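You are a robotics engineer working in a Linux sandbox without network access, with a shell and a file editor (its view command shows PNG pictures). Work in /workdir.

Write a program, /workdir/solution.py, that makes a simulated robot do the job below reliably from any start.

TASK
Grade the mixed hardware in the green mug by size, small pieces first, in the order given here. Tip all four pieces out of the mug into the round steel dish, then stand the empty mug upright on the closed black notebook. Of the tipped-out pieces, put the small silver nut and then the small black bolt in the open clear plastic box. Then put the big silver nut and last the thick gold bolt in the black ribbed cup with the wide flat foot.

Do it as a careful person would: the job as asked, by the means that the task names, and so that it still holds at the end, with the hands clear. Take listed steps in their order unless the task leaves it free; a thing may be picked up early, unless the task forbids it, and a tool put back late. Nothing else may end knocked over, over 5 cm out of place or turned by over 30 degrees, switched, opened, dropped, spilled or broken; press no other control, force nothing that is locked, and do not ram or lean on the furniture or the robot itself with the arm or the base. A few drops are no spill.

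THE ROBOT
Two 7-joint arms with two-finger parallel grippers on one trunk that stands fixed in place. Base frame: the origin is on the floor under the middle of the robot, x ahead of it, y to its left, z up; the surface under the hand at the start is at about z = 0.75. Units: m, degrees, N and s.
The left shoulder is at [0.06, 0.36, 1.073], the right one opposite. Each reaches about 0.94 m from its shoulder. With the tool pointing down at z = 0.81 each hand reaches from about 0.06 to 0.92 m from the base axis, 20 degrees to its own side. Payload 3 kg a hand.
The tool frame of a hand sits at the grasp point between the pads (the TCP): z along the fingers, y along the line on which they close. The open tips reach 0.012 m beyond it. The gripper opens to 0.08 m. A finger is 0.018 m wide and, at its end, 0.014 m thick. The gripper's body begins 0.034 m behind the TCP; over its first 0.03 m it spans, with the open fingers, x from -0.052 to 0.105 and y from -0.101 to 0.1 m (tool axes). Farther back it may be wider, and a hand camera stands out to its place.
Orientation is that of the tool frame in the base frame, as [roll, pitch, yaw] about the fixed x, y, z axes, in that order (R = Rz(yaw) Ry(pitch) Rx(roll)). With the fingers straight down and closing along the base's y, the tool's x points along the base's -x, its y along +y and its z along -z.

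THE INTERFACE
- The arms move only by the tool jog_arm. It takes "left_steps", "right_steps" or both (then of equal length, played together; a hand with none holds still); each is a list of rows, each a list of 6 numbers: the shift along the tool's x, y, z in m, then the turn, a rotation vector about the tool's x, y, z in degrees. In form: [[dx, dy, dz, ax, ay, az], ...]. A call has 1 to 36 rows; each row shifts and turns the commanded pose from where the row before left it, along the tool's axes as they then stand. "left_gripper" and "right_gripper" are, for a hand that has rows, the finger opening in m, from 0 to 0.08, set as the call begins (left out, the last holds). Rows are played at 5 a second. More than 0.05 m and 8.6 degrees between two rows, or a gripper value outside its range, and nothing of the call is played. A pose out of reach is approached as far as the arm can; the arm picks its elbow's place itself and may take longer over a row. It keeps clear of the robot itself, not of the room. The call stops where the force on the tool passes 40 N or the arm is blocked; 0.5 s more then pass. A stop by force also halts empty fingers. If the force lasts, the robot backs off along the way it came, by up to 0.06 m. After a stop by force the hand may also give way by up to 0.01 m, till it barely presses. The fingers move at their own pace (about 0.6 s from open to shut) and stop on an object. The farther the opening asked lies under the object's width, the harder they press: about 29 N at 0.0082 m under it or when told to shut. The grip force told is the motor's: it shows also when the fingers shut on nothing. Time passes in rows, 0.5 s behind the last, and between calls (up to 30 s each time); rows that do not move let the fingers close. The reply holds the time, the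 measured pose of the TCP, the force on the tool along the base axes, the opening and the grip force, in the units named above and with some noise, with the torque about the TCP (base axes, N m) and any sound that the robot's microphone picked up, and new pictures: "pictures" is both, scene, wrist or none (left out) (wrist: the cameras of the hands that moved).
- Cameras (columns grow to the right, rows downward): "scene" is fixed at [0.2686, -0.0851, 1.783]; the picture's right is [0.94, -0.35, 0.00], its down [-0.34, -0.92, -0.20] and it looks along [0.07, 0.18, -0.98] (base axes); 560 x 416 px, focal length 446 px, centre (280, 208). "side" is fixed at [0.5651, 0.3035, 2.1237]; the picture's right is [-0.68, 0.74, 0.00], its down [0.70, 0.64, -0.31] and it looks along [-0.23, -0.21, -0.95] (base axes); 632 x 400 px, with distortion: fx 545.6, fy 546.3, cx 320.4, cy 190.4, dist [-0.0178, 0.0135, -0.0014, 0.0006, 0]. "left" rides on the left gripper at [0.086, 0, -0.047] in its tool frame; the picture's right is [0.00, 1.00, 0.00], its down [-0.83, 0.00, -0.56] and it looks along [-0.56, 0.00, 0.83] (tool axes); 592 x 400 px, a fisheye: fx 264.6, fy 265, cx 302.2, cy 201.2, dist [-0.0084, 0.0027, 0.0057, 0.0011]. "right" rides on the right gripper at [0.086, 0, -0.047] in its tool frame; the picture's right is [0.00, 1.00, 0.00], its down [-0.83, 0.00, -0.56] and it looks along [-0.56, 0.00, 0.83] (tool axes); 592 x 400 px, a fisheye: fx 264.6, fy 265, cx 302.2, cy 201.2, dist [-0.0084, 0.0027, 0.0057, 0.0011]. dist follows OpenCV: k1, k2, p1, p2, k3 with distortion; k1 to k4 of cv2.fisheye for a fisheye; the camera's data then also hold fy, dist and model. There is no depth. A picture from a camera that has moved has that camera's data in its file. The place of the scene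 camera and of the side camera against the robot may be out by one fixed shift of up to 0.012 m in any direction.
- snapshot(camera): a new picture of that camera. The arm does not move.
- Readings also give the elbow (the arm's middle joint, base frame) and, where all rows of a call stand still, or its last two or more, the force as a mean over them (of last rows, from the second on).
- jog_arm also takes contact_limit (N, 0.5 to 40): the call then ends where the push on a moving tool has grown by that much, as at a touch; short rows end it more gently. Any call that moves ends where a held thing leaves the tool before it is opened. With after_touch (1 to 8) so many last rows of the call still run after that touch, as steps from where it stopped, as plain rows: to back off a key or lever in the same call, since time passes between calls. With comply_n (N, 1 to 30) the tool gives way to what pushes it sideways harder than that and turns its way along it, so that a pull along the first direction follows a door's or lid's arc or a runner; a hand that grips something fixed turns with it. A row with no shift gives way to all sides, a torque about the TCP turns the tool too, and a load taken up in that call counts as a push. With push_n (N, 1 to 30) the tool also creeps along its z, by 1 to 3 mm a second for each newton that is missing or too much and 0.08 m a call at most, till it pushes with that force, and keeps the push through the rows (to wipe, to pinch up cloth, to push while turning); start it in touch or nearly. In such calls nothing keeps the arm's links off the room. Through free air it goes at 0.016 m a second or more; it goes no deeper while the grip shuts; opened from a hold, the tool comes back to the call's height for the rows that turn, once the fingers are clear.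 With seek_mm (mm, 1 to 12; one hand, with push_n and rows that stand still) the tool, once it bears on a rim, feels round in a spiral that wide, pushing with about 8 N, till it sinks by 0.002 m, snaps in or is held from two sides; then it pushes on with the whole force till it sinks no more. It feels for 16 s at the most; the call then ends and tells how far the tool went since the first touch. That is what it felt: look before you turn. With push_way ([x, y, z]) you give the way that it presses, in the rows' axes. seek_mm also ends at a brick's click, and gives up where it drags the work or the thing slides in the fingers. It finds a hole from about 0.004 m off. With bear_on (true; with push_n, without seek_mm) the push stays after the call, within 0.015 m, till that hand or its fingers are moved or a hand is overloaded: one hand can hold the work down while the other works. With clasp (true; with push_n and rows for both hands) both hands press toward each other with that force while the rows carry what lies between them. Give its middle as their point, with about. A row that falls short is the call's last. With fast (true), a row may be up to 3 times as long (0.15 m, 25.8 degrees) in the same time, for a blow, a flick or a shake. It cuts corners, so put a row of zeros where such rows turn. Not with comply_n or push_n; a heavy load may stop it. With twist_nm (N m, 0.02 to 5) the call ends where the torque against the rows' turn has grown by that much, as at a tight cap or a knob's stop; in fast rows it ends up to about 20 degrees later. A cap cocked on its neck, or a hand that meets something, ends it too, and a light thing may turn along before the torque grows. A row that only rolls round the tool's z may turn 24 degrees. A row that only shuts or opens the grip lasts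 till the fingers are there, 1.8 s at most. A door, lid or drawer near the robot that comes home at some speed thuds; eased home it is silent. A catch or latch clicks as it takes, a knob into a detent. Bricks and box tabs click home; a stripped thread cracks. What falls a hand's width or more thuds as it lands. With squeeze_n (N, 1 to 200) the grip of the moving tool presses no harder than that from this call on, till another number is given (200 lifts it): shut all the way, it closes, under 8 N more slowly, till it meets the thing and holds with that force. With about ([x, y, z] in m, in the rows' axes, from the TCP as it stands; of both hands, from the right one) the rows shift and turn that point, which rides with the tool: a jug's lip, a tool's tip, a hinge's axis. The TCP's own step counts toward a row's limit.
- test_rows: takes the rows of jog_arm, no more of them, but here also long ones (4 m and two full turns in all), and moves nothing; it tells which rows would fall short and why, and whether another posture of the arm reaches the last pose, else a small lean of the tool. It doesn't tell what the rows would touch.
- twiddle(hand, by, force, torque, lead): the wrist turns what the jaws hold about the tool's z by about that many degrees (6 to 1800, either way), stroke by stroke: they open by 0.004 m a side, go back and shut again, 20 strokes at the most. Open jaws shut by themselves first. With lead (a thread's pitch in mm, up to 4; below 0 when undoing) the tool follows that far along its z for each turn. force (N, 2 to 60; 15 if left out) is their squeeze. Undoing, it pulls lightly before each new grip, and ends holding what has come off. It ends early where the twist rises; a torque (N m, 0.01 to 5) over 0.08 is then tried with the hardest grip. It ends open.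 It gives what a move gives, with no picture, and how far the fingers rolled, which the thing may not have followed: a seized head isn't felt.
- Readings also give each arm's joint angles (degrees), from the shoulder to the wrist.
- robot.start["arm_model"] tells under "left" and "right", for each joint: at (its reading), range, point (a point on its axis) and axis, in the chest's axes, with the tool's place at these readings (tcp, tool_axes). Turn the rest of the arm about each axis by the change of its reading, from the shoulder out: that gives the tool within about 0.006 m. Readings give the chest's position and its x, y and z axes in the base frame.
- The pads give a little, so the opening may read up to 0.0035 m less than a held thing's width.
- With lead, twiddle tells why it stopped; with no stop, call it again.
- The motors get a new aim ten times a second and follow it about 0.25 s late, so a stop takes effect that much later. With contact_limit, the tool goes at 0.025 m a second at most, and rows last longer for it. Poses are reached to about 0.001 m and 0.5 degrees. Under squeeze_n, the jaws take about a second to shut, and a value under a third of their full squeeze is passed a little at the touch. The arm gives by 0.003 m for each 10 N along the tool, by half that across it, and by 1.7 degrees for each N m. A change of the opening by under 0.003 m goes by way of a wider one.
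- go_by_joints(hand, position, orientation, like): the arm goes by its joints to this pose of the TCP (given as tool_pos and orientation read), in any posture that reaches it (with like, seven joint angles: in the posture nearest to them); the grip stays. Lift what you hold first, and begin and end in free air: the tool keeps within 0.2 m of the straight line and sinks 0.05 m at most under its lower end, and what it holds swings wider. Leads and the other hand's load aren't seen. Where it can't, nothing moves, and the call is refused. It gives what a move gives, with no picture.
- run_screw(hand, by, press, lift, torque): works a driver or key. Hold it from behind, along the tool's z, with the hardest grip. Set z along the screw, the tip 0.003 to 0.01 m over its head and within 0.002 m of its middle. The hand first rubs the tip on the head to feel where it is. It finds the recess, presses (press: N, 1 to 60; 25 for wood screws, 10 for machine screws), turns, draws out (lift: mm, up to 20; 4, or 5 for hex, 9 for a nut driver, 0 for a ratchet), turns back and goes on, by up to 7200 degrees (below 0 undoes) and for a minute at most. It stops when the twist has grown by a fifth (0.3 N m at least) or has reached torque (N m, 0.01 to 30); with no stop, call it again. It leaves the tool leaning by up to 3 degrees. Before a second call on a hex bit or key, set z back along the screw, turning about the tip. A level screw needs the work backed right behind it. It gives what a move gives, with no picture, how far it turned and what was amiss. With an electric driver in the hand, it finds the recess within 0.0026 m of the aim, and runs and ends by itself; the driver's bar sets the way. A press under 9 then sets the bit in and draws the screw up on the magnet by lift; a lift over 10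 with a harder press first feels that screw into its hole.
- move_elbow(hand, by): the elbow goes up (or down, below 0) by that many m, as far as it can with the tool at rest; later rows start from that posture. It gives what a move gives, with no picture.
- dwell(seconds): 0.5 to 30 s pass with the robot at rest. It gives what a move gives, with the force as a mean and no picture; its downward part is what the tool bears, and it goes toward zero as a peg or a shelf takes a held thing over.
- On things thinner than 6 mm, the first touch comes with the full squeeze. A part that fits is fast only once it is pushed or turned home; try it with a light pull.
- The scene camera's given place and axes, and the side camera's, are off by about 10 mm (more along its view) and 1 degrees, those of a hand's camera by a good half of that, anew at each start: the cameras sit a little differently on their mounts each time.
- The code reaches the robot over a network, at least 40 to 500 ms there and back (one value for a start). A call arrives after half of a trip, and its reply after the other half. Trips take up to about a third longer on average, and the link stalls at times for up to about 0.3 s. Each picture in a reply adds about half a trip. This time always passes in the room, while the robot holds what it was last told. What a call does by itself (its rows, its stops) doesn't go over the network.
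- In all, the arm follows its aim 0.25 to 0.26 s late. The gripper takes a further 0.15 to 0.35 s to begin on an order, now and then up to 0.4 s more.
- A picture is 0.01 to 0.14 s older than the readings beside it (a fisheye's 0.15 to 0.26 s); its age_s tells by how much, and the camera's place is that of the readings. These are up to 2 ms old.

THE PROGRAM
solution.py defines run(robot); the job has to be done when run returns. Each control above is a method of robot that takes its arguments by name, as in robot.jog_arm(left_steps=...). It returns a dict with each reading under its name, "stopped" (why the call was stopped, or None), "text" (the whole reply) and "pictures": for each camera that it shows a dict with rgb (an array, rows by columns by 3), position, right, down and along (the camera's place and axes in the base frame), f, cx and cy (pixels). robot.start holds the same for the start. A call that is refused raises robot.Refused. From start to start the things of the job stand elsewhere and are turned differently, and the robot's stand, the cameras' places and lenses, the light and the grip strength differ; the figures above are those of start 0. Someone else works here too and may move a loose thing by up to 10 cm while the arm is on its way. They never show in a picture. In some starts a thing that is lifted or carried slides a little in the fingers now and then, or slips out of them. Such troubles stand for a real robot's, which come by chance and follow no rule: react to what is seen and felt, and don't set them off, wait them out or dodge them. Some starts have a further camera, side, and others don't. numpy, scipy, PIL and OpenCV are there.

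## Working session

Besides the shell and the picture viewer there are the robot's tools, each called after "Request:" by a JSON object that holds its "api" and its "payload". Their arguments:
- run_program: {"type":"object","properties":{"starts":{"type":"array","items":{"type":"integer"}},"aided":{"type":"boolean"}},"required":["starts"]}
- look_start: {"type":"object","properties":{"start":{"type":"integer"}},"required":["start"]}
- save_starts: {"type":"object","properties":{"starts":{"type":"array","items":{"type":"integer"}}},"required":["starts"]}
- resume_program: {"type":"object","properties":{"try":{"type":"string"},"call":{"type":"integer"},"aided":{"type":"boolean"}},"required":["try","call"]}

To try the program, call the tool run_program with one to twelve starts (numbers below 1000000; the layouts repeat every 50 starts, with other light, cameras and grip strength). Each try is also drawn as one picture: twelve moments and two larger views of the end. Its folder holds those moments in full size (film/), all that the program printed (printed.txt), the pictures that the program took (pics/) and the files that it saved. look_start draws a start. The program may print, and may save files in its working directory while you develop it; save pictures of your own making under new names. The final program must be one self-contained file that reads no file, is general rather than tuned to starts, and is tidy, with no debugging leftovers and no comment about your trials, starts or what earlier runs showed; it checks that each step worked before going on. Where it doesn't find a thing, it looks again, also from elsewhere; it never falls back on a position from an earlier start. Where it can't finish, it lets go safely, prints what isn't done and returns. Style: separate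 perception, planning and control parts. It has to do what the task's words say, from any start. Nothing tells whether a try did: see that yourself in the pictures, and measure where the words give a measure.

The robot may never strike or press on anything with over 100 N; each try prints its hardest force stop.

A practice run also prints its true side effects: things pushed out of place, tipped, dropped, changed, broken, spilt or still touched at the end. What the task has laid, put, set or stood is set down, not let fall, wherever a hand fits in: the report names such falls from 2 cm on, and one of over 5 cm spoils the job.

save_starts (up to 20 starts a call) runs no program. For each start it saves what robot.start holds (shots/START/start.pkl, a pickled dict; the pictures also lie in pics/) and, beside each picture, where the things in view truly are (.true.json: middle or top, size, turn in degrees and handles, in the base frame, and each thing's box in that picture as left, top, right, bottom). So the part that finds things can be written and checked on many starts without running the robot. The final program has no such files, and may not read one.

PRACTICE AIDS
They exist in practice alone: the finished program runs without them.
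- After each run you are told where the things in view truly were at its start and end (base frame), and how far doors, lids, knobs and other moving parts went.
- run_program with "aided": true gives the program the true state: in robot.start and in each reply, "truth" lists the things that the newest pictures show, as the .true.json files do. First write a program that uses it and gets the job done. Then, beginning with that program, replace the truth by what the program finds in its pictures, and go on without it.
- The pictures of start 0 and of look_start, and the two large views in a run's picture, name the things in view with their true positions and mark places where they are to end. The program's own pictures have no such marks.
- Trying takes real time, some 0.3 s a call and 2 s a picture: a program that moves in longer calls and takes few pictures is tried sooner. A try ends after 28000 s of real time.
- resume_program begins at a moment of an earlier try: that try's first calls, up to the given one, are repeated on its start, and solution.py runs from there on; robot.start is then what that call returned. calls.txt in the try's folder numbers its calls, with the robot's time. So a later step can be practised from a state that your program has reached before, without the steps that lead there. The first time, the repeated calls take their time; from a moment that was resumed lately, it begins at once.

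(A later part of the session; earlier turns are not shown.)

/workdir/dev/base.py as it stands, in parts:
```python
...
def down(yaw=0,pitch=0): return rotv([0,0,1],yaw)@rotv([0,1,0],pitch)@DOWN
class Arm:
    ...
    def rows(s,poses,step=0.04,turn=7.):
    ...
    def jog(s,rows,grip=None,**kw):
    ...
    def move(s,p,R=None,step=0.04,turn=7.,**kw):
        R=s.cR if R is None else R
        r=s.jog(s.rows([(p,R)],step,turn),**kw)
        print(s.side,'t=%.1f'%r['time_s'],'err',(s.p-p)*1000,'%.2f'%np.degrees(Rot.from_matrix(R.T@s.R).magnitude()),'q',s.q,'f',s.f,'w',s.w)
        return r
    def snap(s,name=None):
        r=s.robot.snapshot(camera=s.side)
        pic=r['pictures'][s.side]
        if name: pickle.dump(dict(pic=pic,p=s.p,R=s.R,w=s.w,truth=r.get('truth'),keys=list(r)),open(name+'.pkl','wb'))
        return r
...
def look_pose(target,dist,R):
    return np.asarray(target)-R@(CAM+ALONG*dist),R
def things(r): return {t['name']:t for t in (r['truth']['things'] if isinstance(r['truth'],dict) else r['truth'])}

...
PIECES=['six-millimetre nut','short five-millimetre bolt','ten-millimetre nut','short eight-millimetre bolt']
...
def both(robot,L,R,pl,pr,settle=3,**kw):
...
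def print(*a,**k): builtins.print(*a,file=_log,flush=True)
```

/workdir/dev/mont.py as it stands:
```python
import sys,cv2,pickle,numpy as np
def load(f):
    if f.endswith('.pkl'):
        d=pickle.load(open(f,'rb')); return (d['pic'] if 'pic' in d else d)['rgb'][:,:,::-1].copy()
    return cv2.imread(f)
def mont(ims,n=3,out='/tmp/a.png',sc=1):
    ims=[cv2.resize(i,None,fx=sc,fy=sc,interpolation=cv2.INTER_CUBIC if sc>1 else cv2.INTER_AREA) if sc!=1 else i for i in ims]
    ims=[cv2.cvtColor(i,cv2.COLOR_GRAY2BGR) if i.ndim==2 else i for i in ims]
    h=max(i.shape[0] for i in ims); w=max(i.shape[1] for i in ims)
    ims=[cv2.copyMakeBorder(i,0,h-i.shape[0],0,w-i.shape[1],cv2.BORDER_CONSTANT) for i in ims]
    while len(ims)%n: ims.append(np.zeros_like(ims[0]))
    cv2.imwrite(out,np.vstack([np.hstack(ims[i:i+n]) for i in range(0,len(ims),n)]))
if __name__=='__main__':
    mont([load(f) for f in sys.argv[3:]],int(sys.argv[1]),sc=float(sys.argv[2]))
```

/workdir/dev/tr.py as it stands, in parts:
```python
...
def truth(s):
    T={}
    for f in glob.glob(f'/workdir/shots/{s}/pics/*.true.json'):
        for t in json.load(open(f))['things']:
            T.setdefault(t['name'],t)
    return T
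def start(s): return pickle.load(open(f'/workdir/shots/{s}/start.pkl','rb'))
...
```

```bash
cd /workdir; for s in 0 1 2 3; do grep -v '^right t\|^left t' runs/006_start$s/log.txt | cut -c1-150; done
```

```text
variant 0 0.0505 0.828
at [-0.7 -0.1  0.2]
0.0217 29.2 [ 0.6 -0.2 -0.3] [ 0.02 -0.06  0.01]
a w 0.0217 f [ 0.7 -0.7  0.6] t [ 0.03 -0.04 -0.06] q [ -5.5  32.9  -6.8 144.2  79.3  94.3   2.5]
   tilt 0 centre in tool [-31.1588   0.5697  31.6448]
       short five-millimetre bolt [0.381, -0.189, 0.76] 3
       ten-millimetre nut [0.396, -0.162, 0.761] 0
       short eight-millimetre bolt [0.421, -0.184, 0.762] 5
lift w 0.0215 f [ 0.  -0.2 -3. ] t [-0.14  0.02 -0.03] q [ -5.5  23.2  -7.4 148.7  78.3  94.6   7.5]
   tilt 5 centre in tool [-32.6458   0.3732  29.049 ]
       short five-millimetre bolt [0.381, -0.195, 0.807] 2
       ten-millimetre nut [0.396, -0.168, 0.805] 5
       short eight-millimetre bolt [0.421, -0.19, 0.808] 0
45 err [ 0.3608  0.215  -0.4404] []
t45 w 0.0215 f [ 0.  -0.1 -2.3] t [ 0.01  0.03 -0.04] q [ 14.6   5.9   4.4 135.2  45.4  66.6  39.8]
   tilt 52 centre in tool [-34.576    0.0057  29.0734]
       short five-millimetre bolt [0.436, -0.133, 0.847] 49
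       ten-millimetre nut [0.438, -0.122, 0.838] 52
       short eight-millimetre bolt [0.456, -0.115, 0.849] 48
90 err [ 0.8277 -1.1274 -1.4   ] []
t90 w 0.0215 f [ 0.1  0.2 -2. ] t [ 0.04  0.13 -0.03] q [ 34.7   7.8  12.7 135.9  -2.6  36.8  68.6]
   tilt 85 centre in tool [-30.445    0.5483  35.2394]
       short five-millimetre bolt [0.457, -0.023, 0.84] 82
       ten-millimetre nut [0.458, -0.014, 0.829] 86
       short eight-millimetre bolt [0.464, 0.003, 0.841] 80
110 err [ 0.5557 -0.082  -1.0183] []
t110 w 0.0215 f [ 0.5  0.8 -3.5] t [ 0.06  0.17 -0.01] q [ 45.1   9.3   7.9 140.1 -41.8  30.9 108.1]
   tilt 105 centre in tool [-30.1845   0.0559  35.069 ]
       six-millimetre nut [0.444, 0.01, 0.82] 108
       short five-millimetre bolt [0.363, 0.055, 0.767] 177
       ten-millimetre nut [0.444, -0.005, 0.824] 104
       short eight-millimetre bolt [0.33, 0.03, 0.769] 5
120 err [ 0.8162 -0.2711 -2.5093] []
t120 w 0.0215 f [-0.2 -0.7 -2.7] t [0.07 0.17 0.  ] q [ 97.5  14.2 -39.7 140.7 -44.4  29.5 117.4]
   tilt 115 centre in tool [-30.6853  -0.1205  35.3215]
       six-millimetre nut [0.376, 0.007, 0.766] 180
       short five-millimetre bolt [0.363, 0.055, 0.767] 177
       ten-millimetre nut [0.354, 0.025, 0.768] 180
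       short eight-millimetre bolt [0.328, 0.03, 0.769] 5
130 err [ 0.7136 -0.2644 -1.5884] []
t130 w 0.0215 f [-0.4 -0.5 -3.2] t [0.06 0.18 0.02] q [127.5  28.3 -63.4 141.9 -35.3  26.4 118.8]
   tilt 125 centre in tool [-30.1012  -0.209   35.5706]
       six-millimetre nut [0.376, 0.007, 0.766] 180
       short five-millimetre bolt [0.363, 0.055, 0.767] 177
       ten-millimetre nut [0.354, 0.025, 0.768] 180
       short eight-millimetre bolt [0.328, 0.03, 0.769] 5
140 err [ 0.0317 -0.4194 -0.4522] []
t140 w 0.0215 f [ 0.7 -0.4 -2.3] t [ 0.03  0.17 -0.03] q [138.4  42.4 -67.2 141.8 -26.   26.7 119. ]
   tilt 135 centre in tool [-30.0019  -0.1333  35.8831]
       six-millimetre nut [0.376, 0.007, 0.766] 180
       short five-millimetre bolt [0.363, 0.055, 0.767] 177
       ten-millimetre nut [0.354, 0.025, 0.768] 180
       short eight-millimetre bolt [0.328, 0.03, 0.769] 5
back w 0.0141 f [ 0.6  0.3 -3.3] t [-0.07 -0.01 -0.01] q [ 54.4  14.  -54.8 144.5  71.6  89.1  22.8]
   tilt 23 centre in tool [-37.5762  -0.4129  43.6838]
       short five-millimetre bolt [0.363, 0.055, 0.767] 177
       ten-millimetre nut [0.354, 0.025, 0.768] 180
       short eight-millimetre bolt [0.328, 0.03, 0.769] 5
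wall 147.73323893547058
variant 15 0.053 0.831
at [ 0.5 -0.3  0.3]
0.0203 41.6 [0.6 0.6 0.1] [-0.02 -0.08 -0.01]
a w 0.0203 f [0.6 0.7 0.2] t [ 0.01 -0.06 -0.01] q [ -6.5  19.6 -12.  155.3  71.5  80.3   3.9]
   tilt 0 centre in tool [-24.0798  -0.6088  42.1888]
       ten-millimetre nut [0.346, -0.212, 0.761] 0
       short eight-millimetre bolt [0.372, -0.234, 0.762] 5
lift w 0.0142 f [ 0.1  0.  -3.2] t [-0.18  0.02 -0.03] q [ -6.6   7.9 -13.3 159.6  68.1  81.   11.4]
   tilt 14 centre in tool [-29.9757  -0.0164  43.3768]
45 err [0.5814 0.0346 1.2705] []
t45 w 0.0142 f [-0.1  0.7 -3.3] t [-0.01  0.02  0.01] q [ 11.2  -8.2   9.8 148.6  36.5  56.4  45.6]
   tilt 59 centre in tool [-29.6756   0.1153  43.7119]
90 err [ 0.0706 -1.0858 -0.6   ] []
t90 w 0.0133 f [ 0.5  0.  -2.6] t [0.01 0.05 0.  ] q [ 19.5  -1.7  29.7 148.9 -27.   29.5  91.5]
   tilt 54 centre in tool [ 7.7456 -0.375  59.6116]
       six-millimetre nut [0.384, -0.038, 0.807] 54
       short five-millimetre bolt [0.38, -0.047, 0.806] 51
       ten-millimetre nut [0.375, -0.036, 0.797] 54
       short eight-millimetre bolt [0.384, -0.026, 0.806] 49
110 err [ 1.1309 -1.6746  0.1585] []
t110 w 0.0133 f [ 0.5 -0.4 -3.6] t [ 0.05  0.08 -0.02] q [-31.5 -38.1  99.7 153.3   7.1  19.1  83. ]
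   tilt 74 centre in tool [ 8.405   0.3477 59.3621]
       six-millimetre nut [0.388, -0.04, 0.792] 74
       short five-millimetre bolt [0.383, -0.049, 0.791] 71
       ten-millimetre nut [0.382, -0.039, 0.78] 74
       short eight-millimetre bolt [0.387, -0.028, 0.79] 69
120 err [ 1.0534 -1.7276  0.3257] []
t120 w 0.0133 f [ 0.   0.6 -1.8] t [-0.01  0.02 -0.03] q [-27.9 -49.1 104.2 152.7   8.1  20.4  90.8]
   tilt 84 centre in tool [ 7.9     0.5303 59.8908]
       six-millimetre nut [0.386, -0.04, 0.792] 85
       short five-millimetre bolt [0.382, -0.049, 0.791] 81
       ten-millimetre nut [0.383, -0.04, 0.779] 85
       short eight-millimetre bolt [0.387, -0.029, 0.789] 80
130 err [1.2023 0.6536 0.8249] []
t130 w 0.0133 f [0.7 0.8 0.9] t [0.16 0.13 0.  ] q [-23.5 -59.8 107.7 151.    8.2  24.2  98. ]
   tilt 93 centre in tool [ 8.4529  0.2255 60.0686]
       six-millimetre nut [0.385, -0.037, 0.798] 95
       short five-millimetre bolt [0.381, -0.046, 0.797] 91
       ten-millimetre nut [0.384, -0.038, 0.785] 94
       short eight-millimetre bolt [0.386, -0.026, 0.794] 90
140 err [1.8599 0.0122 8.9389] []
t140 w 0.0134 f [ 0.   0.  33.7] t [-0.08 -0.22  0.01] q [-18.2 -71.3 110.7 148.4  10.5  30.7 102.4]
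   tilt 100 centre in tool [11.8439 -0.2082 58.7531]
       short five-millimetre bolt [0.373, -0.037, 0.801] 97
       ten-millimetre nut [0.379, -0.032, 0.793] 101
       short eight-millimetre bolt [0.332, -0.013, 0.779] 116
back w 0.0133 f [-0.5 -0.3 -4. ] t [-0.2  -0.05 -0.03] q [-34.7  -7.9  33.1 155.6  58.2  72.5  29.1]
   tilt 9 centre in tool [ 1.4089 -0.1245 60.1137]
       six-millimetre nut [0.348, -0.143, 0.909] 81
       short five-millimetre bolt [0.34, -0.154, 0.862] 66
       ten-millimetre nut [0.343, -0.144, 0.864] 9
       short eight-millimetre bolt [0.347, -0.144, 0.886] 86
wall 156.76063632965088
variant 50 0.003 0.829
at [ 0.   0.5 -0.8]
0.0774 33.0 [0.1 0.1 0.4] [ 0.04 -0.02 -0.02]
a w 0.0774 f [-0.2  0.   0.1] t [ 0.02 -0.01  0.01] q [  78.6    3.3  -55.4  162.6   94.    38.8 -155. ]
   tilt 0 centre in tool [32.5842 -0.0945 13.3316]
       short five-millimetre bolt [0.331, -0.189, 0.76] 3
       ten-millimetre nut [0.346, -0.162, 0.761] 0
       short eight-millimetre bolt [0.371, -0.184, 0.762] 5
lift w 0.0774 f [ 0.3  0.1 -3.3] t [0.02 0.   0.02] q [  73.5  -18.   -52.2  167.9   71.7   24.  -136.2]
   tilt 0 centre in tool [31.7519  0.005  13.1141]
       short five-millimetre bolt [0.33, -0.19, 0.812] 3
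       ten-millimetre nut [0.345, -0.162, 0.812] 0
       short eight-millimetre bolt [0.37, -0.185, 0.814] 5
STOP stopped in row 1 (right hand): the held thing left the tool; the commanded pose is now the measured one
45 err [0.1982 0.9877 0.6401] []
t45 w 0.0 f [-0.6 -0.2  0.5] t [-0.01 -0.02  0.  ] q [ 56.   -4.1  -9.5 151.7 -10.4  32.7 -80.4]
   tilt 0 centre in tool [ 80.2056 102.2663 116.3987]
       six-millimetre nut [0.329, -0.175, 0.762] 90
       short five-millimetre bolt [0.322, -0.181, 0.76] 120
       ten-millimetre nut [0.331, -0.158, 0.761] 0
       short eight-millimetre bolt [0.348, -0.162, 0.762] 5
90 err [0.1586 0.7015 1.    ] []
t90 w 0.0 f [ 0.  -0.8 -0.4] t [ 0.02 -0.02  0.01] q [ 70.6  16.   -1.2 136.8 -78.1  49.7 -35.7]
   tilt 0 centre in tool [-10.7036 249.5355  88.5845]
       short five-millimetre bolt [0.322, -0.181, 0.76] 120
       ten-millimetre nut [0.331, -0.158, 0.761] 0
       short eight-millimetre bolt [0.348, -0.162, 0.762] 5
110 err [0.211  1.1766 1.0591] []
t110 w 0.0 f [ 0.2 -0.2 -0.2] t [ 0.02 -0.01 -0.02] q [ 81.2  26.9  -2.1 133.  -84.6  69.7 -21.1]
   tilt 0 centre in tool [-11.0933 250.5193  84.1609]
       short five-millimetre bolt [0.322, -0.181, 0.76] 120
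       ten-millimetre nut [0.331, -0.158, 0.761] 0
       short eight-millimetre bolt [0.348, -0.162, 0.762] 5
120 err [0.4345 1.0915 1.5269] []
t120 w 0.0 f [1.3 0.8 2.3] t [0.08 0.15 0.  ] q [ 85.2  33.1  -2.1 129.9 -84.4  79.8 -17.4]
   tilt 0 centre in tool [-18.5799 249.7485  88.6598]
       short five-millimetre bolt [0.322, -0.181, 0.76] 120
       ten-millimetre nut [0.331, -0.158, 0.761] 0
       short eight-millimetre bolt [0.348, -0.162, 0.762] 5
130 err [1.1434 0.6394 0.5415] []
t130 w 0.0 f [ 1.2 -0.1  0.9] t [-0.03  0.05  0.02] q [ 89.2  39.3  -2.7 126.4 -84.   89.7 -14.5]
   tilt 0 centre in tool [-31.2528 250.552   91.1869]
       short five-millimetre bolt [0.322, -0.181, 0.76] 120
       ten-millimetre nut [0.331, -0.158, 0.761] 0
       short eight-millimetre bolt [0.348, -0.162, 0.762] 5
140 err [1.3096 0.5552 3.2462] []
t140 w 0.0 f [ 1.6 -0.5  8.3] t [ 0.14  0.44 -0.01] q [ 92.3  44.9  -3.6 123.1 -83.2  97.8 -12.3]
   tilt 0 centre in tool [-44.0032 250.0045  91.4009]
       short five-millimetre bolt [0.322, -0.181, 0.76] 120
       ten-millimetre nut [0.331, -0.158, 0.761] 0
       short eight-millimetre bolt [0.348, -0.162, 0.762] 5
back w 0.0 f [ 0.  -0.2  0.2] t [ 0.   -0.02 -0.01] q [  52.6  -13.2  -19.9  162.2   31.9   30.2 -104.8]
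   tilt 0 centre in tool [87.1444 25.1797 84.5012]
       six-millimetre nut [0.329, -0.175, 0.762] 90
       short five-millimetre bolt [0.322, -0.181, 0.76] 120
       ten-millimetre nut [0.331, -0.158, 0.761] 0
       short eight-millimetre bolt [0.348, -0.162, 0.762] 5
wall 105.40674328804016
variant 20 0.062 0.79
at [0.3 0.6 0.4]
0.0139 20.2 [-0.2 -0.3  0. ] [ 0.04 -0.01  0.  ]
a w 0.0139 f [ 0.3 -1.3  0.5] t [-0.04 -0.03 -0.02] q [-19.4  26.2  -6.9 150.   63.7  74.7   2.4]
   tilt 0 centre in tool [20.4777 -0.1589 37.692 ]
lift w 0.0139 f [ 0.5  0.8 -4. ] t [-0.17  0.    0.  ] q [-19.2  15.7  -8.2 154.2  60.6  76.7   8.5]
   tilt 32 centre in tool [-0.7138 -0.0933 48.3927]
45 err [ 0.5252  0.1068 -0.4021] []
t45 w 0.0138 f [-0.2  0.3 -4. ] t [ 0.01 -0.02 -0.05] q [  6.    1.7  14.1 140.9  30.7  50.6  47.4]
   tilt 82 centre in tool [-5.3086 -0.1801 47.7875]
90 err [ 11.7285 -96.7555   6.2   ] []
t90 w 0.0138 f [ 0.3  0.1 -2.8] t [-0.02  0.05  0.03] q [-37.3  27.5  73.2 129.9 -28.3  47.8  87.7]
   tilt 101 centre in tool [-5.13    0.1679 48.2281]
       short five-millimetre bolt [0.429, -0.002, 0.753] 177
       short eight-millimetre bolt [0.452, -0.008, 0.755] 120
110 err [ 20.2269 -91.1869  25.4784] []
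t110 w 0.0138 f [ 0.5 -0.2 -3.7] t [0.06 0.05 0.  ] q [-39.1  37.1  84.  132.2 -59.   58.2 115.2]
   tilt 117 centre in tool [-5.071  -0.2976 47.7766]
       ten-millimetre nut [0.417, -0.015, 0.754] 0
       short eight-millimetre bolt [0.452, -0.008, 0.755] 120
120 err [ 39.2974 -97.6449  31.1314] []
t120 w 0.0138 f [-1.1 -0.2 -3.3] t [ 0.03  0.1  -0.01] q [-39.1  37.   84.  132.2 -59.   58.2 115.2]
   tilt 117 centre in tool [-5.071  -0.2976 47.7766]
       ten-millimetre nut [0.417, -0.015, 0.754] 0
       short eight-millimetre bolt [0.452, -0.008, 0.755] 120
130 err [  58.1854 -103.8752   33.3762] []
t130 w 0.0138 f [ 0.4  1.1 -2.5] t [0.02 0.06 0.  ] q [-39.1  37.   84.  132.2 -59.   58.2 115.2]
   tilt 117 centre in tool [-5.071  -0.2976 47.7766]
       ten-millimetre nut [0.417, -0.015, 0.754] 0
       short eight-millimetre bolt [0.452, -0.008, 0.755] 120
140 err [  76.4167 -109.9855   39.046 ] []
t140 w 0.0138 f [ 0.1 -0.3 -2.3] t [0.   0.06 0.03] q [-39.1  37.   84.  132.2 -59.   58.2 115.2]
   tilt 117 centre in tool [-5.071  -0.2976 47.7766]
       ten-millimetre nut [0.417, -0.015, 0.754] 0
       short eight-millimetre bolt [0.452, -0.008, 0.755] 120
STOP stopped in row 24 (right hand): the force on the tool passed its limit at 40 N (the readings are from after the stop); the commanded pose is now 
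back w 0.0113 f [0.5 0.5 1.4] t [ 0.13 -0.03 -0.04] q [-86.3  77.1  56.1 130.3  -6.4  79.9  88. ]
   tilt 72 centre in tool [ 8.4577 37.6076 24.4924]
       six-millimetre nut [0.416, 0.013, 0.752] 180
       short five-millimetre bolt [0.429, -0.001, 0.753] 177
       ten-millimetre nut [0.417, -0.015, 0.754] 0
       short eight-millimetre bolt [0.452, -0.008, 0.755] 120
wall 131.790780544281
```

```bash
cd /workdir
grep '^right t' runs/006_start2/log.txt | cut -c1-150; cat runs/006_start2/calls.txt | sed -n 8,18p; ls runs/006_start2/film; cd runs; python3 ../dev/mont.py 2 1.4 006_start0/hand.pkl 006_start2/grasp.pkl 006_start2/lift.pkl 006_start0/grasp.pkl
```

```text
right t=2.1 err [-0.6 -1.8 -1.3] 0.36 q [  6.3 -27.9 -13.5 157.5  -7.9  50.3 -45.7] f [-0.9 -0.8  0. ] w 0.0799
right t=4.6 err [-2.2    -2.0327  2.7373] 0.28 q [  39.2  -37.2  -31.9  173.8   36.5   35.7 -107.8] f [ 0.6 -1.3  0.9] w 0.0799
right t=5.9 err [-1.     -1.5606  1.1978] 0.19 q [  67.5  -16.9  -53.8  169.    68.4   27.2 -140.1] f [-0.2 -0.7  0.1] w 0.0799
right t=7.2 err [ 0.3    -0.9577  0.1716] 0.20 q [  78.1   -0.3  -56.5  163.6   90.5   36.5 -153.6] f [-0.1 -0.5  0.4] w 0.0799
right t=9.7 err [ 0.3    -0.4577 -0.5284] 0.14 q [  78.6    3.3  -55.4  162.6   94.1   38.8 -155.1] f [ 1.1 -0.5 -0.5] w 0.0799
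right t=15.5 err [-1.1  0.1  0.5] 0.27 q [  73.5  -18.1  -52.1  167.9   71.6   24.  -136.2] f [-0.9  1.2 -3.7] w 0.0774
right t=19.0 err [ 0.9  1.3 -1.2] 0.25 q [  68.   -22.6  -47.2  169.4   63.2   23.  -127.8] f [ 0.3  0.4 -0.3] w 0.0
8 11.9 s snapshot
9 13.2 s dwell
10 13.5 s snapshot
11 15.5 s jog_arm
12 16.7 s dwell
13 16.9 s snapshot
14 19.0 s jog_arm
15 23.4 s jog_arm
16 24.6 s dwell
17 24.8 s snapshot
18 29.2 s jog_arm
00_0s.png
01_6s.png
02_12s.png
03_12s.png
04_17s.png
05_23s.png
06_29s.png
07_34s.png
08_40s.png
09_40s.png
10_52s.png
11_53s.png
```

View /tmp/a.png

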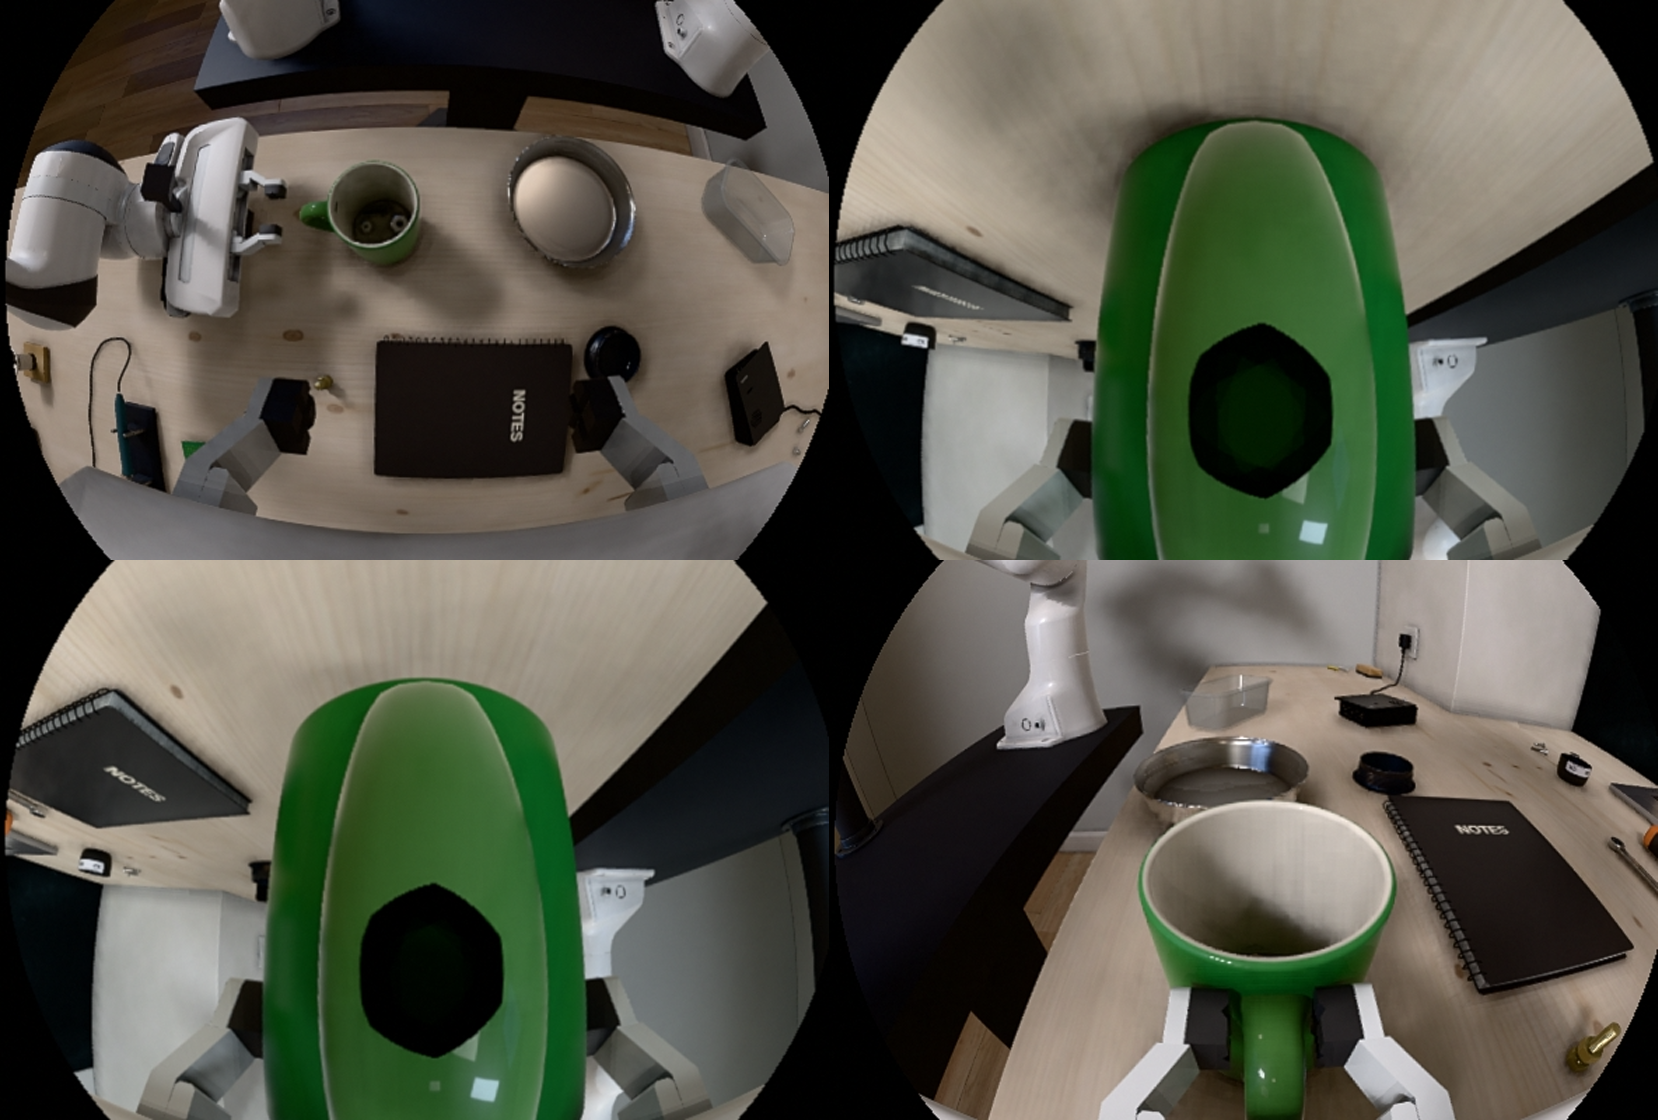

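View /workdir/runs/006_start2/film.png

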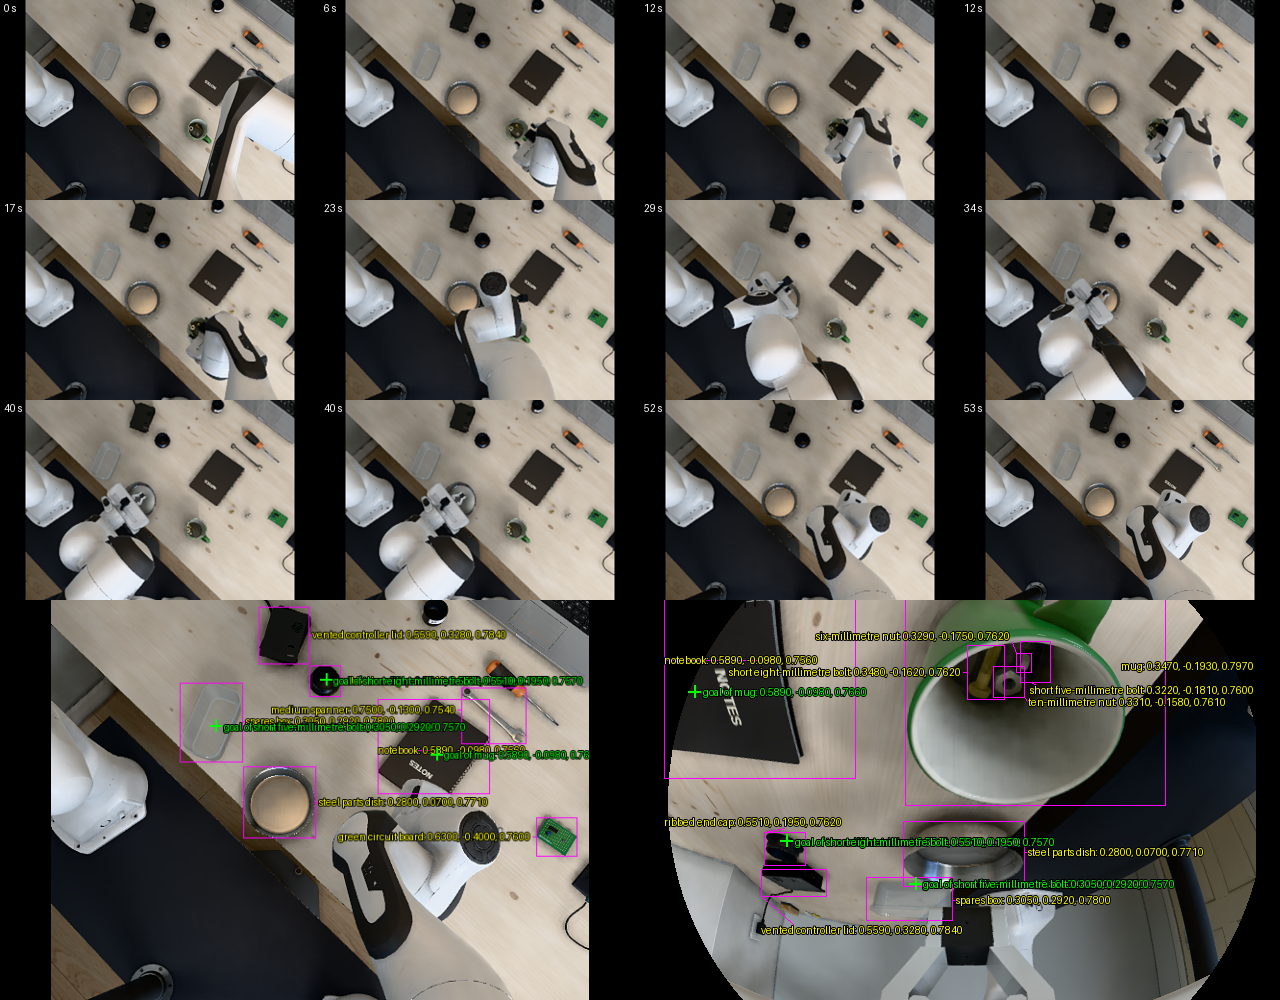

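```bash
cd /workdir
cd dev; cat > kin.py <<'E'
import numpy as np
from scipy.spatial.transform import Rotation as Rot
np.set_printoptions(precision=3,suppress=True,linewidth=160)
def unit(v): v=np.asarray(v,float); return v/np.linalg.norm(v)
def rotv(axis,deg): return Rot.from_rotvec(unit(axis)*np.radians(deg)).as_matrix()
def frame(z,x):
    z=unit(z); x=unit(np.asarray(x,float)-z*np.dot(x,z)); return np.c_[x,np.cross(z,x),z]
class Kin:
    def __init__(s,start,side):
        m=start['arm_model'][side]; c=np.array(start['chest position'])
        s.at=np.array(m['at']); s.lim=np.array(m['range']); s.pt=np.array(m['point'])+c
        s.ax=np.array([unit(a) for a in m['axis']]); s.tcp=np.array(m['tcp'])+c; s.R0=Rot.from_matrix(np.array(m['tool_axes']).T).as_matrix()
    def fk(s,q):
        Q=Rot.from_rotvec(s.ax*np.radians(q-s.at)[:,None]).as_matrix()
        R=np.eye(3); t=np.zeros(3); P=np.empty((7,3)); A=np.empty((7,3))
        for i in range(7):
            P[i]=R@s.pt[i]+t; A[i]=R@s.ax[i]
            R=R@Q[i]; t=P[i]-R@s.pt[i]
        return R@s.tcp+t,R@s.R0,P,A
    def step(s,q,p,R,n=6):
        q=q.copy()
        for _ in range(n):
            p0,R0,P,A=s.fk(q)
            e=np.r_[p-p0,0.3*Rot.from_matrix(R@R0.T).as_rotvec()]
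            if np.linalg.norm(e)<2e-4: break
            J=np.r_[np.cross(A,p0-P).T,0.3*A.T]
            m=np.minimum(q-s.lim[:,0],s.lim[:,1]-q); w=np.clip(m/15,0.02,1)
            dq=w*(J.T@np.linalg.solve((J*w)@J.T+1e-4*np.eye(6),e))
            q=np.clip(q+np.degrees(dq),s.lim[:,0],s.lim[:,1])
        p0,R0,_,_=s.fk(q)
        return q,np.linalg.norm(np.r_[p-p0,0.3*Rot.from_matrix(R@R0.T).as_rotvec()])
    def follow(s,q,poses):
        p,R=s.fk(q)[:2]; out=[]; worst=0
        for p1,R1 in poses:
            rv=Rot.from_matrix(R.T@R1).as_rotvec(); n=int(max(np.linalg.norm(p1-p)/0.04,np.linalg.norm(rv)/0.15))+1
            for k in range(1,n+1):
                q,e=s.step(q,p+(p1-p)*k/n,R@Rot.from_rotvec(rv*k/n).as_matrix()); out.append(q); worst=max(worst,e)
            p,R=p1,R1
        return np.array(out),worst
    def margin(s,Q): return np.minimum(Q-s.lim[:,0],s.lim[:,1]-Q).min(0)
E
cat > t3.py <<'E'
from kin import *; from tr import *
al=55
def hold(psi,th):
    a=np.radians(al); G=frame([np.cos(a),0,-np.sin(a)],[0,0,-1])
    return rotv([0,0,1],psi)@rotv([0,1,0],th),G
for s in (0,2,3,4,10,16,25,31,37):
    st=start(s); T=truth(s); K=Kin(st,'right')
    mug=np.array(T['mug']['centre'])+[0,0.019,0]; dish=np.array(T['steel parts dish']['centre']); nb=np.array(T['notebook']['centre'])
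    phi=np.degrees(np.arctan2(dish[1]+0.36,dish[0]-0.06))
    H,G=hold(125,0); g=np.r_[mug[:2],0.827]
    Q,e=K.follow(K.at,[(g+[0.05,-0.07,0.1],H@G),(g,H@G),(g+[0,0,0.06],H@G)]); q0=Q[-1]
    print(s,'dish',dish[:2],'phi %.0f'%phi,'grasp',Q[-4].round(),'%.3f'%e,'margin',K.margin(Q).min().round())
    for psi in (60,90,120,150,180):
        P=[(np.r_[dish[:2]-0.04*np.array([np.cos(np.radians(psi)),np.sin(np.radians(psi))]),z],hold(psi,th)[0]@G) for th,z in ((30,0.9),(60,0.88),(90,0.845),(105,0.84),(125,0.835))]
        Q,e=K.follow(q0,P); m=K.margin(Q)
        print('     psi',psi,Q[-1].round(),'%.3f'%e,'margin',m.min().round(),m.argmin()+1,'maxstep',np.abs(np.diff(Q,axis=0)).max().round()) if e<0.01 else None
    print('     nb',[(psi,int(K.margin(Q).min()),round(float(e),3)) for psi in (30,60,90,125,160) for Q,e in [K.follow(q0,[(np.r_[nb[:2],0.9],hold(psi,0)[0]@G),(np.r_[nb[:2],0.84],hold(psi,0)[0]@G)])]])
E
python3 t3.py
```

```text
0 dish [0.37  0.024] phi 51 grasp [  39.    8.  -24.  147.   48.   51. -150.] 0.000 margin 24.0
     psi 60 [ 55.  66.  -1.  68.  -8. 136.  -7.] 0.000 margin 18.0 4 maxstep 19.0
     psi 90 [ 71.  59. -10.  83. -28. 121. -24.] 0.000 margin 21.0 4 maxstep 20.0
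     psi 120 [ 84.  51. -17. 103. -46.  99. -28.] 0.000 margin 23.0 4 maxstep 15.0
     psi 150 [ 96.  45. -26. 122. -68.  79. -22.] 0.000 margin 25.0 4 maxstep 13.0
     psi 180 [112.  46. -41. 134. -96.  61.  -4.] 0.000 margin 26.0 4 maxstep 20.0
     nb [(30, 24, 0.0), (60, 26, 0.0), (90, 28, 0.0), (125, 30, 0.0), (160, 32, 0.0)]
2 dish [0.294 0.067] phi 61 grasp [  49.    1.  -32.  156.   49.   47. -150.] 0.000 margin 15.0
     psi 60 [ 56.  65.   7.  69.  -2. 136.   5.] 0.000 margin 11.0 4 maxstep 21.0
     psi 90 [ 73.  61.  -3.  79. -24. 127. -18.] 0.000 margin 13.0 4 maxstep 22.0
     psi 120 [ 88.  53. -12.  98. -41. 107. -27.] 0.000 margin 15.0 4 maxstep 14.0
     psi 150 [102.  46. -21. 117. -60.  86. -24.] 0.000 margin 16.0 4 maxstep 13.0
     psi 180 [115.  43. -34. 132. -86.  68. -11.] 0.000 margin 17.0 4 maxstep 17.0
     nb [(30, 16, 0.0), (60, 18, 0.0), (90, 20, 0.0), (125, 21, 0.0), (160, 23, 0.0)]
3 dish [0.4   0.067] phi 51 grasp [  26.   -1.  -26.  158.   37.   51. -156.] 0.000 margin 13.0
     psi 60 [ 56.  93.  -5.  17. -10. 159. -15.] 0.008 margin 6.0 2 maxstep 28.0
     psi 90 [ 69.  69.  -9.  64. -32. 129. -31.] 0.000 margin 12.0 4 maxstep 16.0
     psi 120 [ 83.  57. -18.  91. -46. 102. -34.] 0.000 margin 13.0 4 maxstep 11.0
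     psi 150 [ 97.  51. -29. 112. -65.  77. -27.] 0.000 margin 14.0 4 maxstep 11.0
     psi 180 [120.  60. -53. 125. -87.  46.  -8.] 0.000 margin 15.0 4 maxstep 17.0
     nb [(30, 14, 0.0), (60, 16, 0.0), (90, 18, 0.0), (125, 19, 0.0), (160, 20, 0.0)]
4 dish [0.403 0.142] phi 56 grasp [  31.    1.  -14.  156.   49.   47. -150.] 0.000 margin 15.0
     psi 120 [ 86.  70. -23.  68. -41. 109. -44.] 0.000 margin 18.0 4 maxstep 10.0
     psi 150 [100.  60. -34.  97. -56.  77. -37.] 0.000 margin 19.0 4 maxstep 9.0
     psi 180 [122.  72. -59. 113. -70.  38. -21.] 0.000 margin 19.0 4 maxstep 13.0
     nb [(30, 16, 0.0), (60, 18, 0.0), (90, 20, 0.0), (125, 21, 0.0), (160, 23, 0.0)]
10 dish [ 0.315 -0.098] phi 46 grasp [  60.   -2.  -61.  158.   36.   50. -155.] 0.000 margin 12.0
     psi 60 [ 28.  50.  24. 107. -18. 120.  10.] 0.010 margin 0.0 4 maxstep 16.0
     psi 90 [ 52.  43.   9. 115. -34. 111.  -7.] 0.000 margin 2.0 4 maxstep 16.0
     psi 120 [ 63.  37.   5. 129. -54. 101.  -9.] 0.000 margin 7.0 4 maxstep 15.0
     psi 150 [ 71.  32.   1. 143. -78.  92.  -5.] 0.000 margin 10.0 4 maxstep 15.0
     psi 180 [  75.   29.   -3.  155. -107.   90.    4.] 0.000 margin 12.0 4 maxstep 24.0
     nb [(30, 12, 0.0), (60, 14, 0.0), (90, 16, 0.0), (125, 18, 0.0), (160, 20, 0.0)]
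16 dish [0.557 0.048] phi 39 grasp [   7.   24.   -3.  120.   36.   61. -146.] 0.000 margin 46.0
     psi 120 [ 77.  70. -32.  75. -46.  92. -47.] 0.000 margin 29.0 2 maxstep 8.0
     psi 150 [ 91.  66. -46. 100. -63.  58. -34.] 0.000 margin 33.0 2 maxstep 9.0
     psi 180 [113.  99. -76. 110. -72.  10.  -4.] 0.004 margin 0.0 2 maxstep 40.0
     nb [(30, 45, 0.0), (60, 49, 0.0), (90, 42, 0.0), (125, 30, 0.044), (160, 0, 0.507)]
25 dish [ 0.367 -0.144] phi 35 grasp [  36.    7.  -36.  148.   40.   56. -157.] 0.000 margin 22.0
     psi 60 [ 30.  48.  14. 107. -23. 118.  -0.] 0.000 margin 4.0 4 maxstep 15.0
     psi 90 [ 43.  42.  10. 118. -42. 110.  -8.] 0.000 margin 8.0 4 maxstep 16.0
     psi 120 [ 51.  36.   8. 132. -64.  99.  -9.] 0.000 margin 13.0 4 maxstep 16.0
     psi 150 [ 54.  31.   7. 146. -90.  93.  -3.] 0.000 margin 15.0 4 maxstep 19.0
     psi 180 [  53.   28.    4.  158. -123.   95.    4.] 0.000 margin 13.0 4 maxstep 33.0
     nb [(30, 22, 0.0), (60, 24, 0.0), (90, 26, 0.0), (125, 28, 0.0), (160, 30, 0.0)]
31 dish [0.284 0.102] phi 64 grasp [  23.   -1.  -23.  158.   37.   51. -156.] 0.000 margin 13.0
     psi 60 [ 51.  74.  20.  56.  -5. 142.  15.] 0.000 margin 6.0 4 maxstep 25.0
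     psi 90 [ 67.  67.   8.  66. -29. 136. -13.] 0.000 margin 8.0 4 maxstep 18.0
     psi 120 [ 80.  56.  -0.  88. -46. 116. -25.] 0.000 margin 10.0 4 maxstep 12.0
     psi 150 [ 91.  47.  -8. 110. -65.  95. -24.] 0.000 margin 12.0 4 maxstep 12.0
     psi 180 [100.  40. -17. 126. -91.  79. -15.] 0.000 margin 12.0 4 maxstep 15.0
     nb [(30, 14, 0.0), (60, 15, 0.0), (90, 17, 0.0), (125, 19, 0.0), (160, 20, 0.0)]
37 dish [0.578 0.073] phi 40 grasp [  11.   19.   -1.  129.   40.   55. -144.] 0.000 margin 36.0
     psi 120 [ 74.  77. -34.  63. -43.  95. -52.] 0.000 margin 22.0 2 maxstep 9.0
     psi 150 [ 90.  70. -47.  92. -58.  57. -39.] 0.000 margin 29.0 2 maxstep 8.0
     psi 180 [108.  99. -77. 104. -66.  10. -12.] 0.000 margin 0.0 2 maxstep 28.0
     nb [(30, 33, 0.0), (60, 44, 0.0), (90, 47, 0.0), (125, 48, 0.0), (160, 33, 0.0)]
```

```bash
cd /workdir
cat > dev/e5.py <<'E'
def run(robot):
    T=things(robot.start)
    L=Arm(robot,'left'); R=Arm(robot,'right')
    c=lambda n: np.array(T[n]['centre'])
    mug=c('mug')+[0,0.019,0]; dish=c('steel parts dish'); nb=c('notebook')
    key=round(float(dish[0]),3)
    al,d={0.37:(0,0),0.338:(55,0.018),0.403:(50,0.016),0.4:(45,0.014)}[key]
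    def hold(al,psi,th=0):
        a=np.radians(al); return rotv([0,0,1],psi)@rotv([0,1,0],th)@frame([np.cos(a),0,-np.sin(a)],[0,0,-1])
    def exact(p,G,step=0.01):
        R.move(p,G,step=step); R.jog([[0]*6]*2); R.move(R.cp+p-R.p,G); R.jog([[0]*6]*2)
    both(robot,L,R,([0.35,0.55,1.1],down()),(np.r_[mug[:2],0.95]+[0.04,-0.06,0],down(90)),settle=0)
    if al==0:
        for a in (45,50,55,65):
            G=hold(a,125); g=np.r_[mug[:2],0.84]
            R.move(g-G[:,2]*0.04,G); exact(g,G)
            R.move(R.cp+[0,0,-0.03],G,step=0.002,contact_limit=2.5)
            print('#touch',a,(R.p-np.r_[mug[:2],0.845])*1000,R.f,R.R.T@R.t)
            R.move(R.p+[0,0,0.006]); 
            if a==50:
                for k,(yaw,pit) in enumerate(((-60,-25),(-90,-20))):
                    L.move(*look_pose(g+[0.02,-0.02,0.02],0.27,down(yaw,pit))); L.jog([[0]*6]*3); L.snap('side%d'%k); pickle.dump((R.p,R.R),open('tool.pkl','wb'))
                L.move([0.35,0.4,1.1],down())
            R.move(g-G[:,2]*0.04,G)
        return
    G=hold(al,125); g=np.r_[mug[:2],0.845-d]
    R.move(g-G[:,2]*0.06,G); exact(g-G[:,2]*0.04,G)
    R.move(R.cp+G[:,2]*0.04,G,step=0.005,contact_limit=3); print('#at',(R.p-g)*1000,R.f)
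    R.jog([[0]*6]*4,grip=0.0)
    def rel(tag):
        T=things(robot.snapshot(camera='right')); m=T.get('mug')
        print('#',tag,'w',R.w,R.ff,'t',R.R.T@R.t,'q',R.q,'tilt',m and m['tilt'],m and R.R.T@(m['centre']-R.p)*1000)
    rel('grasp')
    R.move(g+[0,0,0.05],G,step=0.015); rel('lift')
    phi=np.degrees(np.arctan2(dish[1]+0.36,dish[0]-0.06)); psi=phi+90
    u=np.array([np.cos(np.radians(psi)),np.sin(np.radians(psi)),0])
    at=lambda z: np.r_[dish[:2],z]-0.03*u
    R.jog(R.rows([(at(0.895),hold(al,psi,20)),(at(0.89),hold(al,psi,45)),(at(0.87),hold(al,psi,70)),(at(0.85),hold(al,psi,85))],0.03,6)); rel('85')
    R.jog(R.rows([(at(0.847),hold(al,psi,122))],0.03,1.5)+[[0]*6]*3); print('#',[l for l in R.last['text'].split('\n') if 'sound' in l or 'hear' in l]); rel('122')
    R.jog(R.rows([(at(0.86),hold(al,psi,90)),(at(0.90),hold(al,psi,45)),(at(0.90),hold(al,psi,20))],0.03,7))
    R.move(np.r_[nb[:2],0.89],hold(al,90),step=0.03); rel('over')
    R.move(np.r_[nb[:2],0.858-d+0.008],step=0.02); R.move(R.cp-[0,0,0.02],step=0.003,contact_limit=4); print('#down',R.p,R.f)
    R.jog([[0]*6]*4,grip=0.08); R.move(R.cp-R.cR[:,2]*0.05,step=0.01); rel('off')
    both(robot,L,R,look_pose(np.r_[dish[:2],0.764],0.15,down(0,34)),([0.4,-0.45,1.05],down(40)))
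    L.snap('dish0')
    for k,(yaw,pit,dist) in enumerate(((0,20,0.12),(-60,0,0.14),(60,0,0.14))):
        L.move(*look_pose(np.r_[dish[:2],0.764],dist,down(yaw,pit))); L.jog([[0]*6]*3); T=things(L.snap('dish%d'%(k+1)))
    print('#',[(T[n]['centre']-dish)*1000 if n in T else None for n in PIECES])
E
cat dev/base.py dev/e5.py > solution.py
```

```text
(no output)
```

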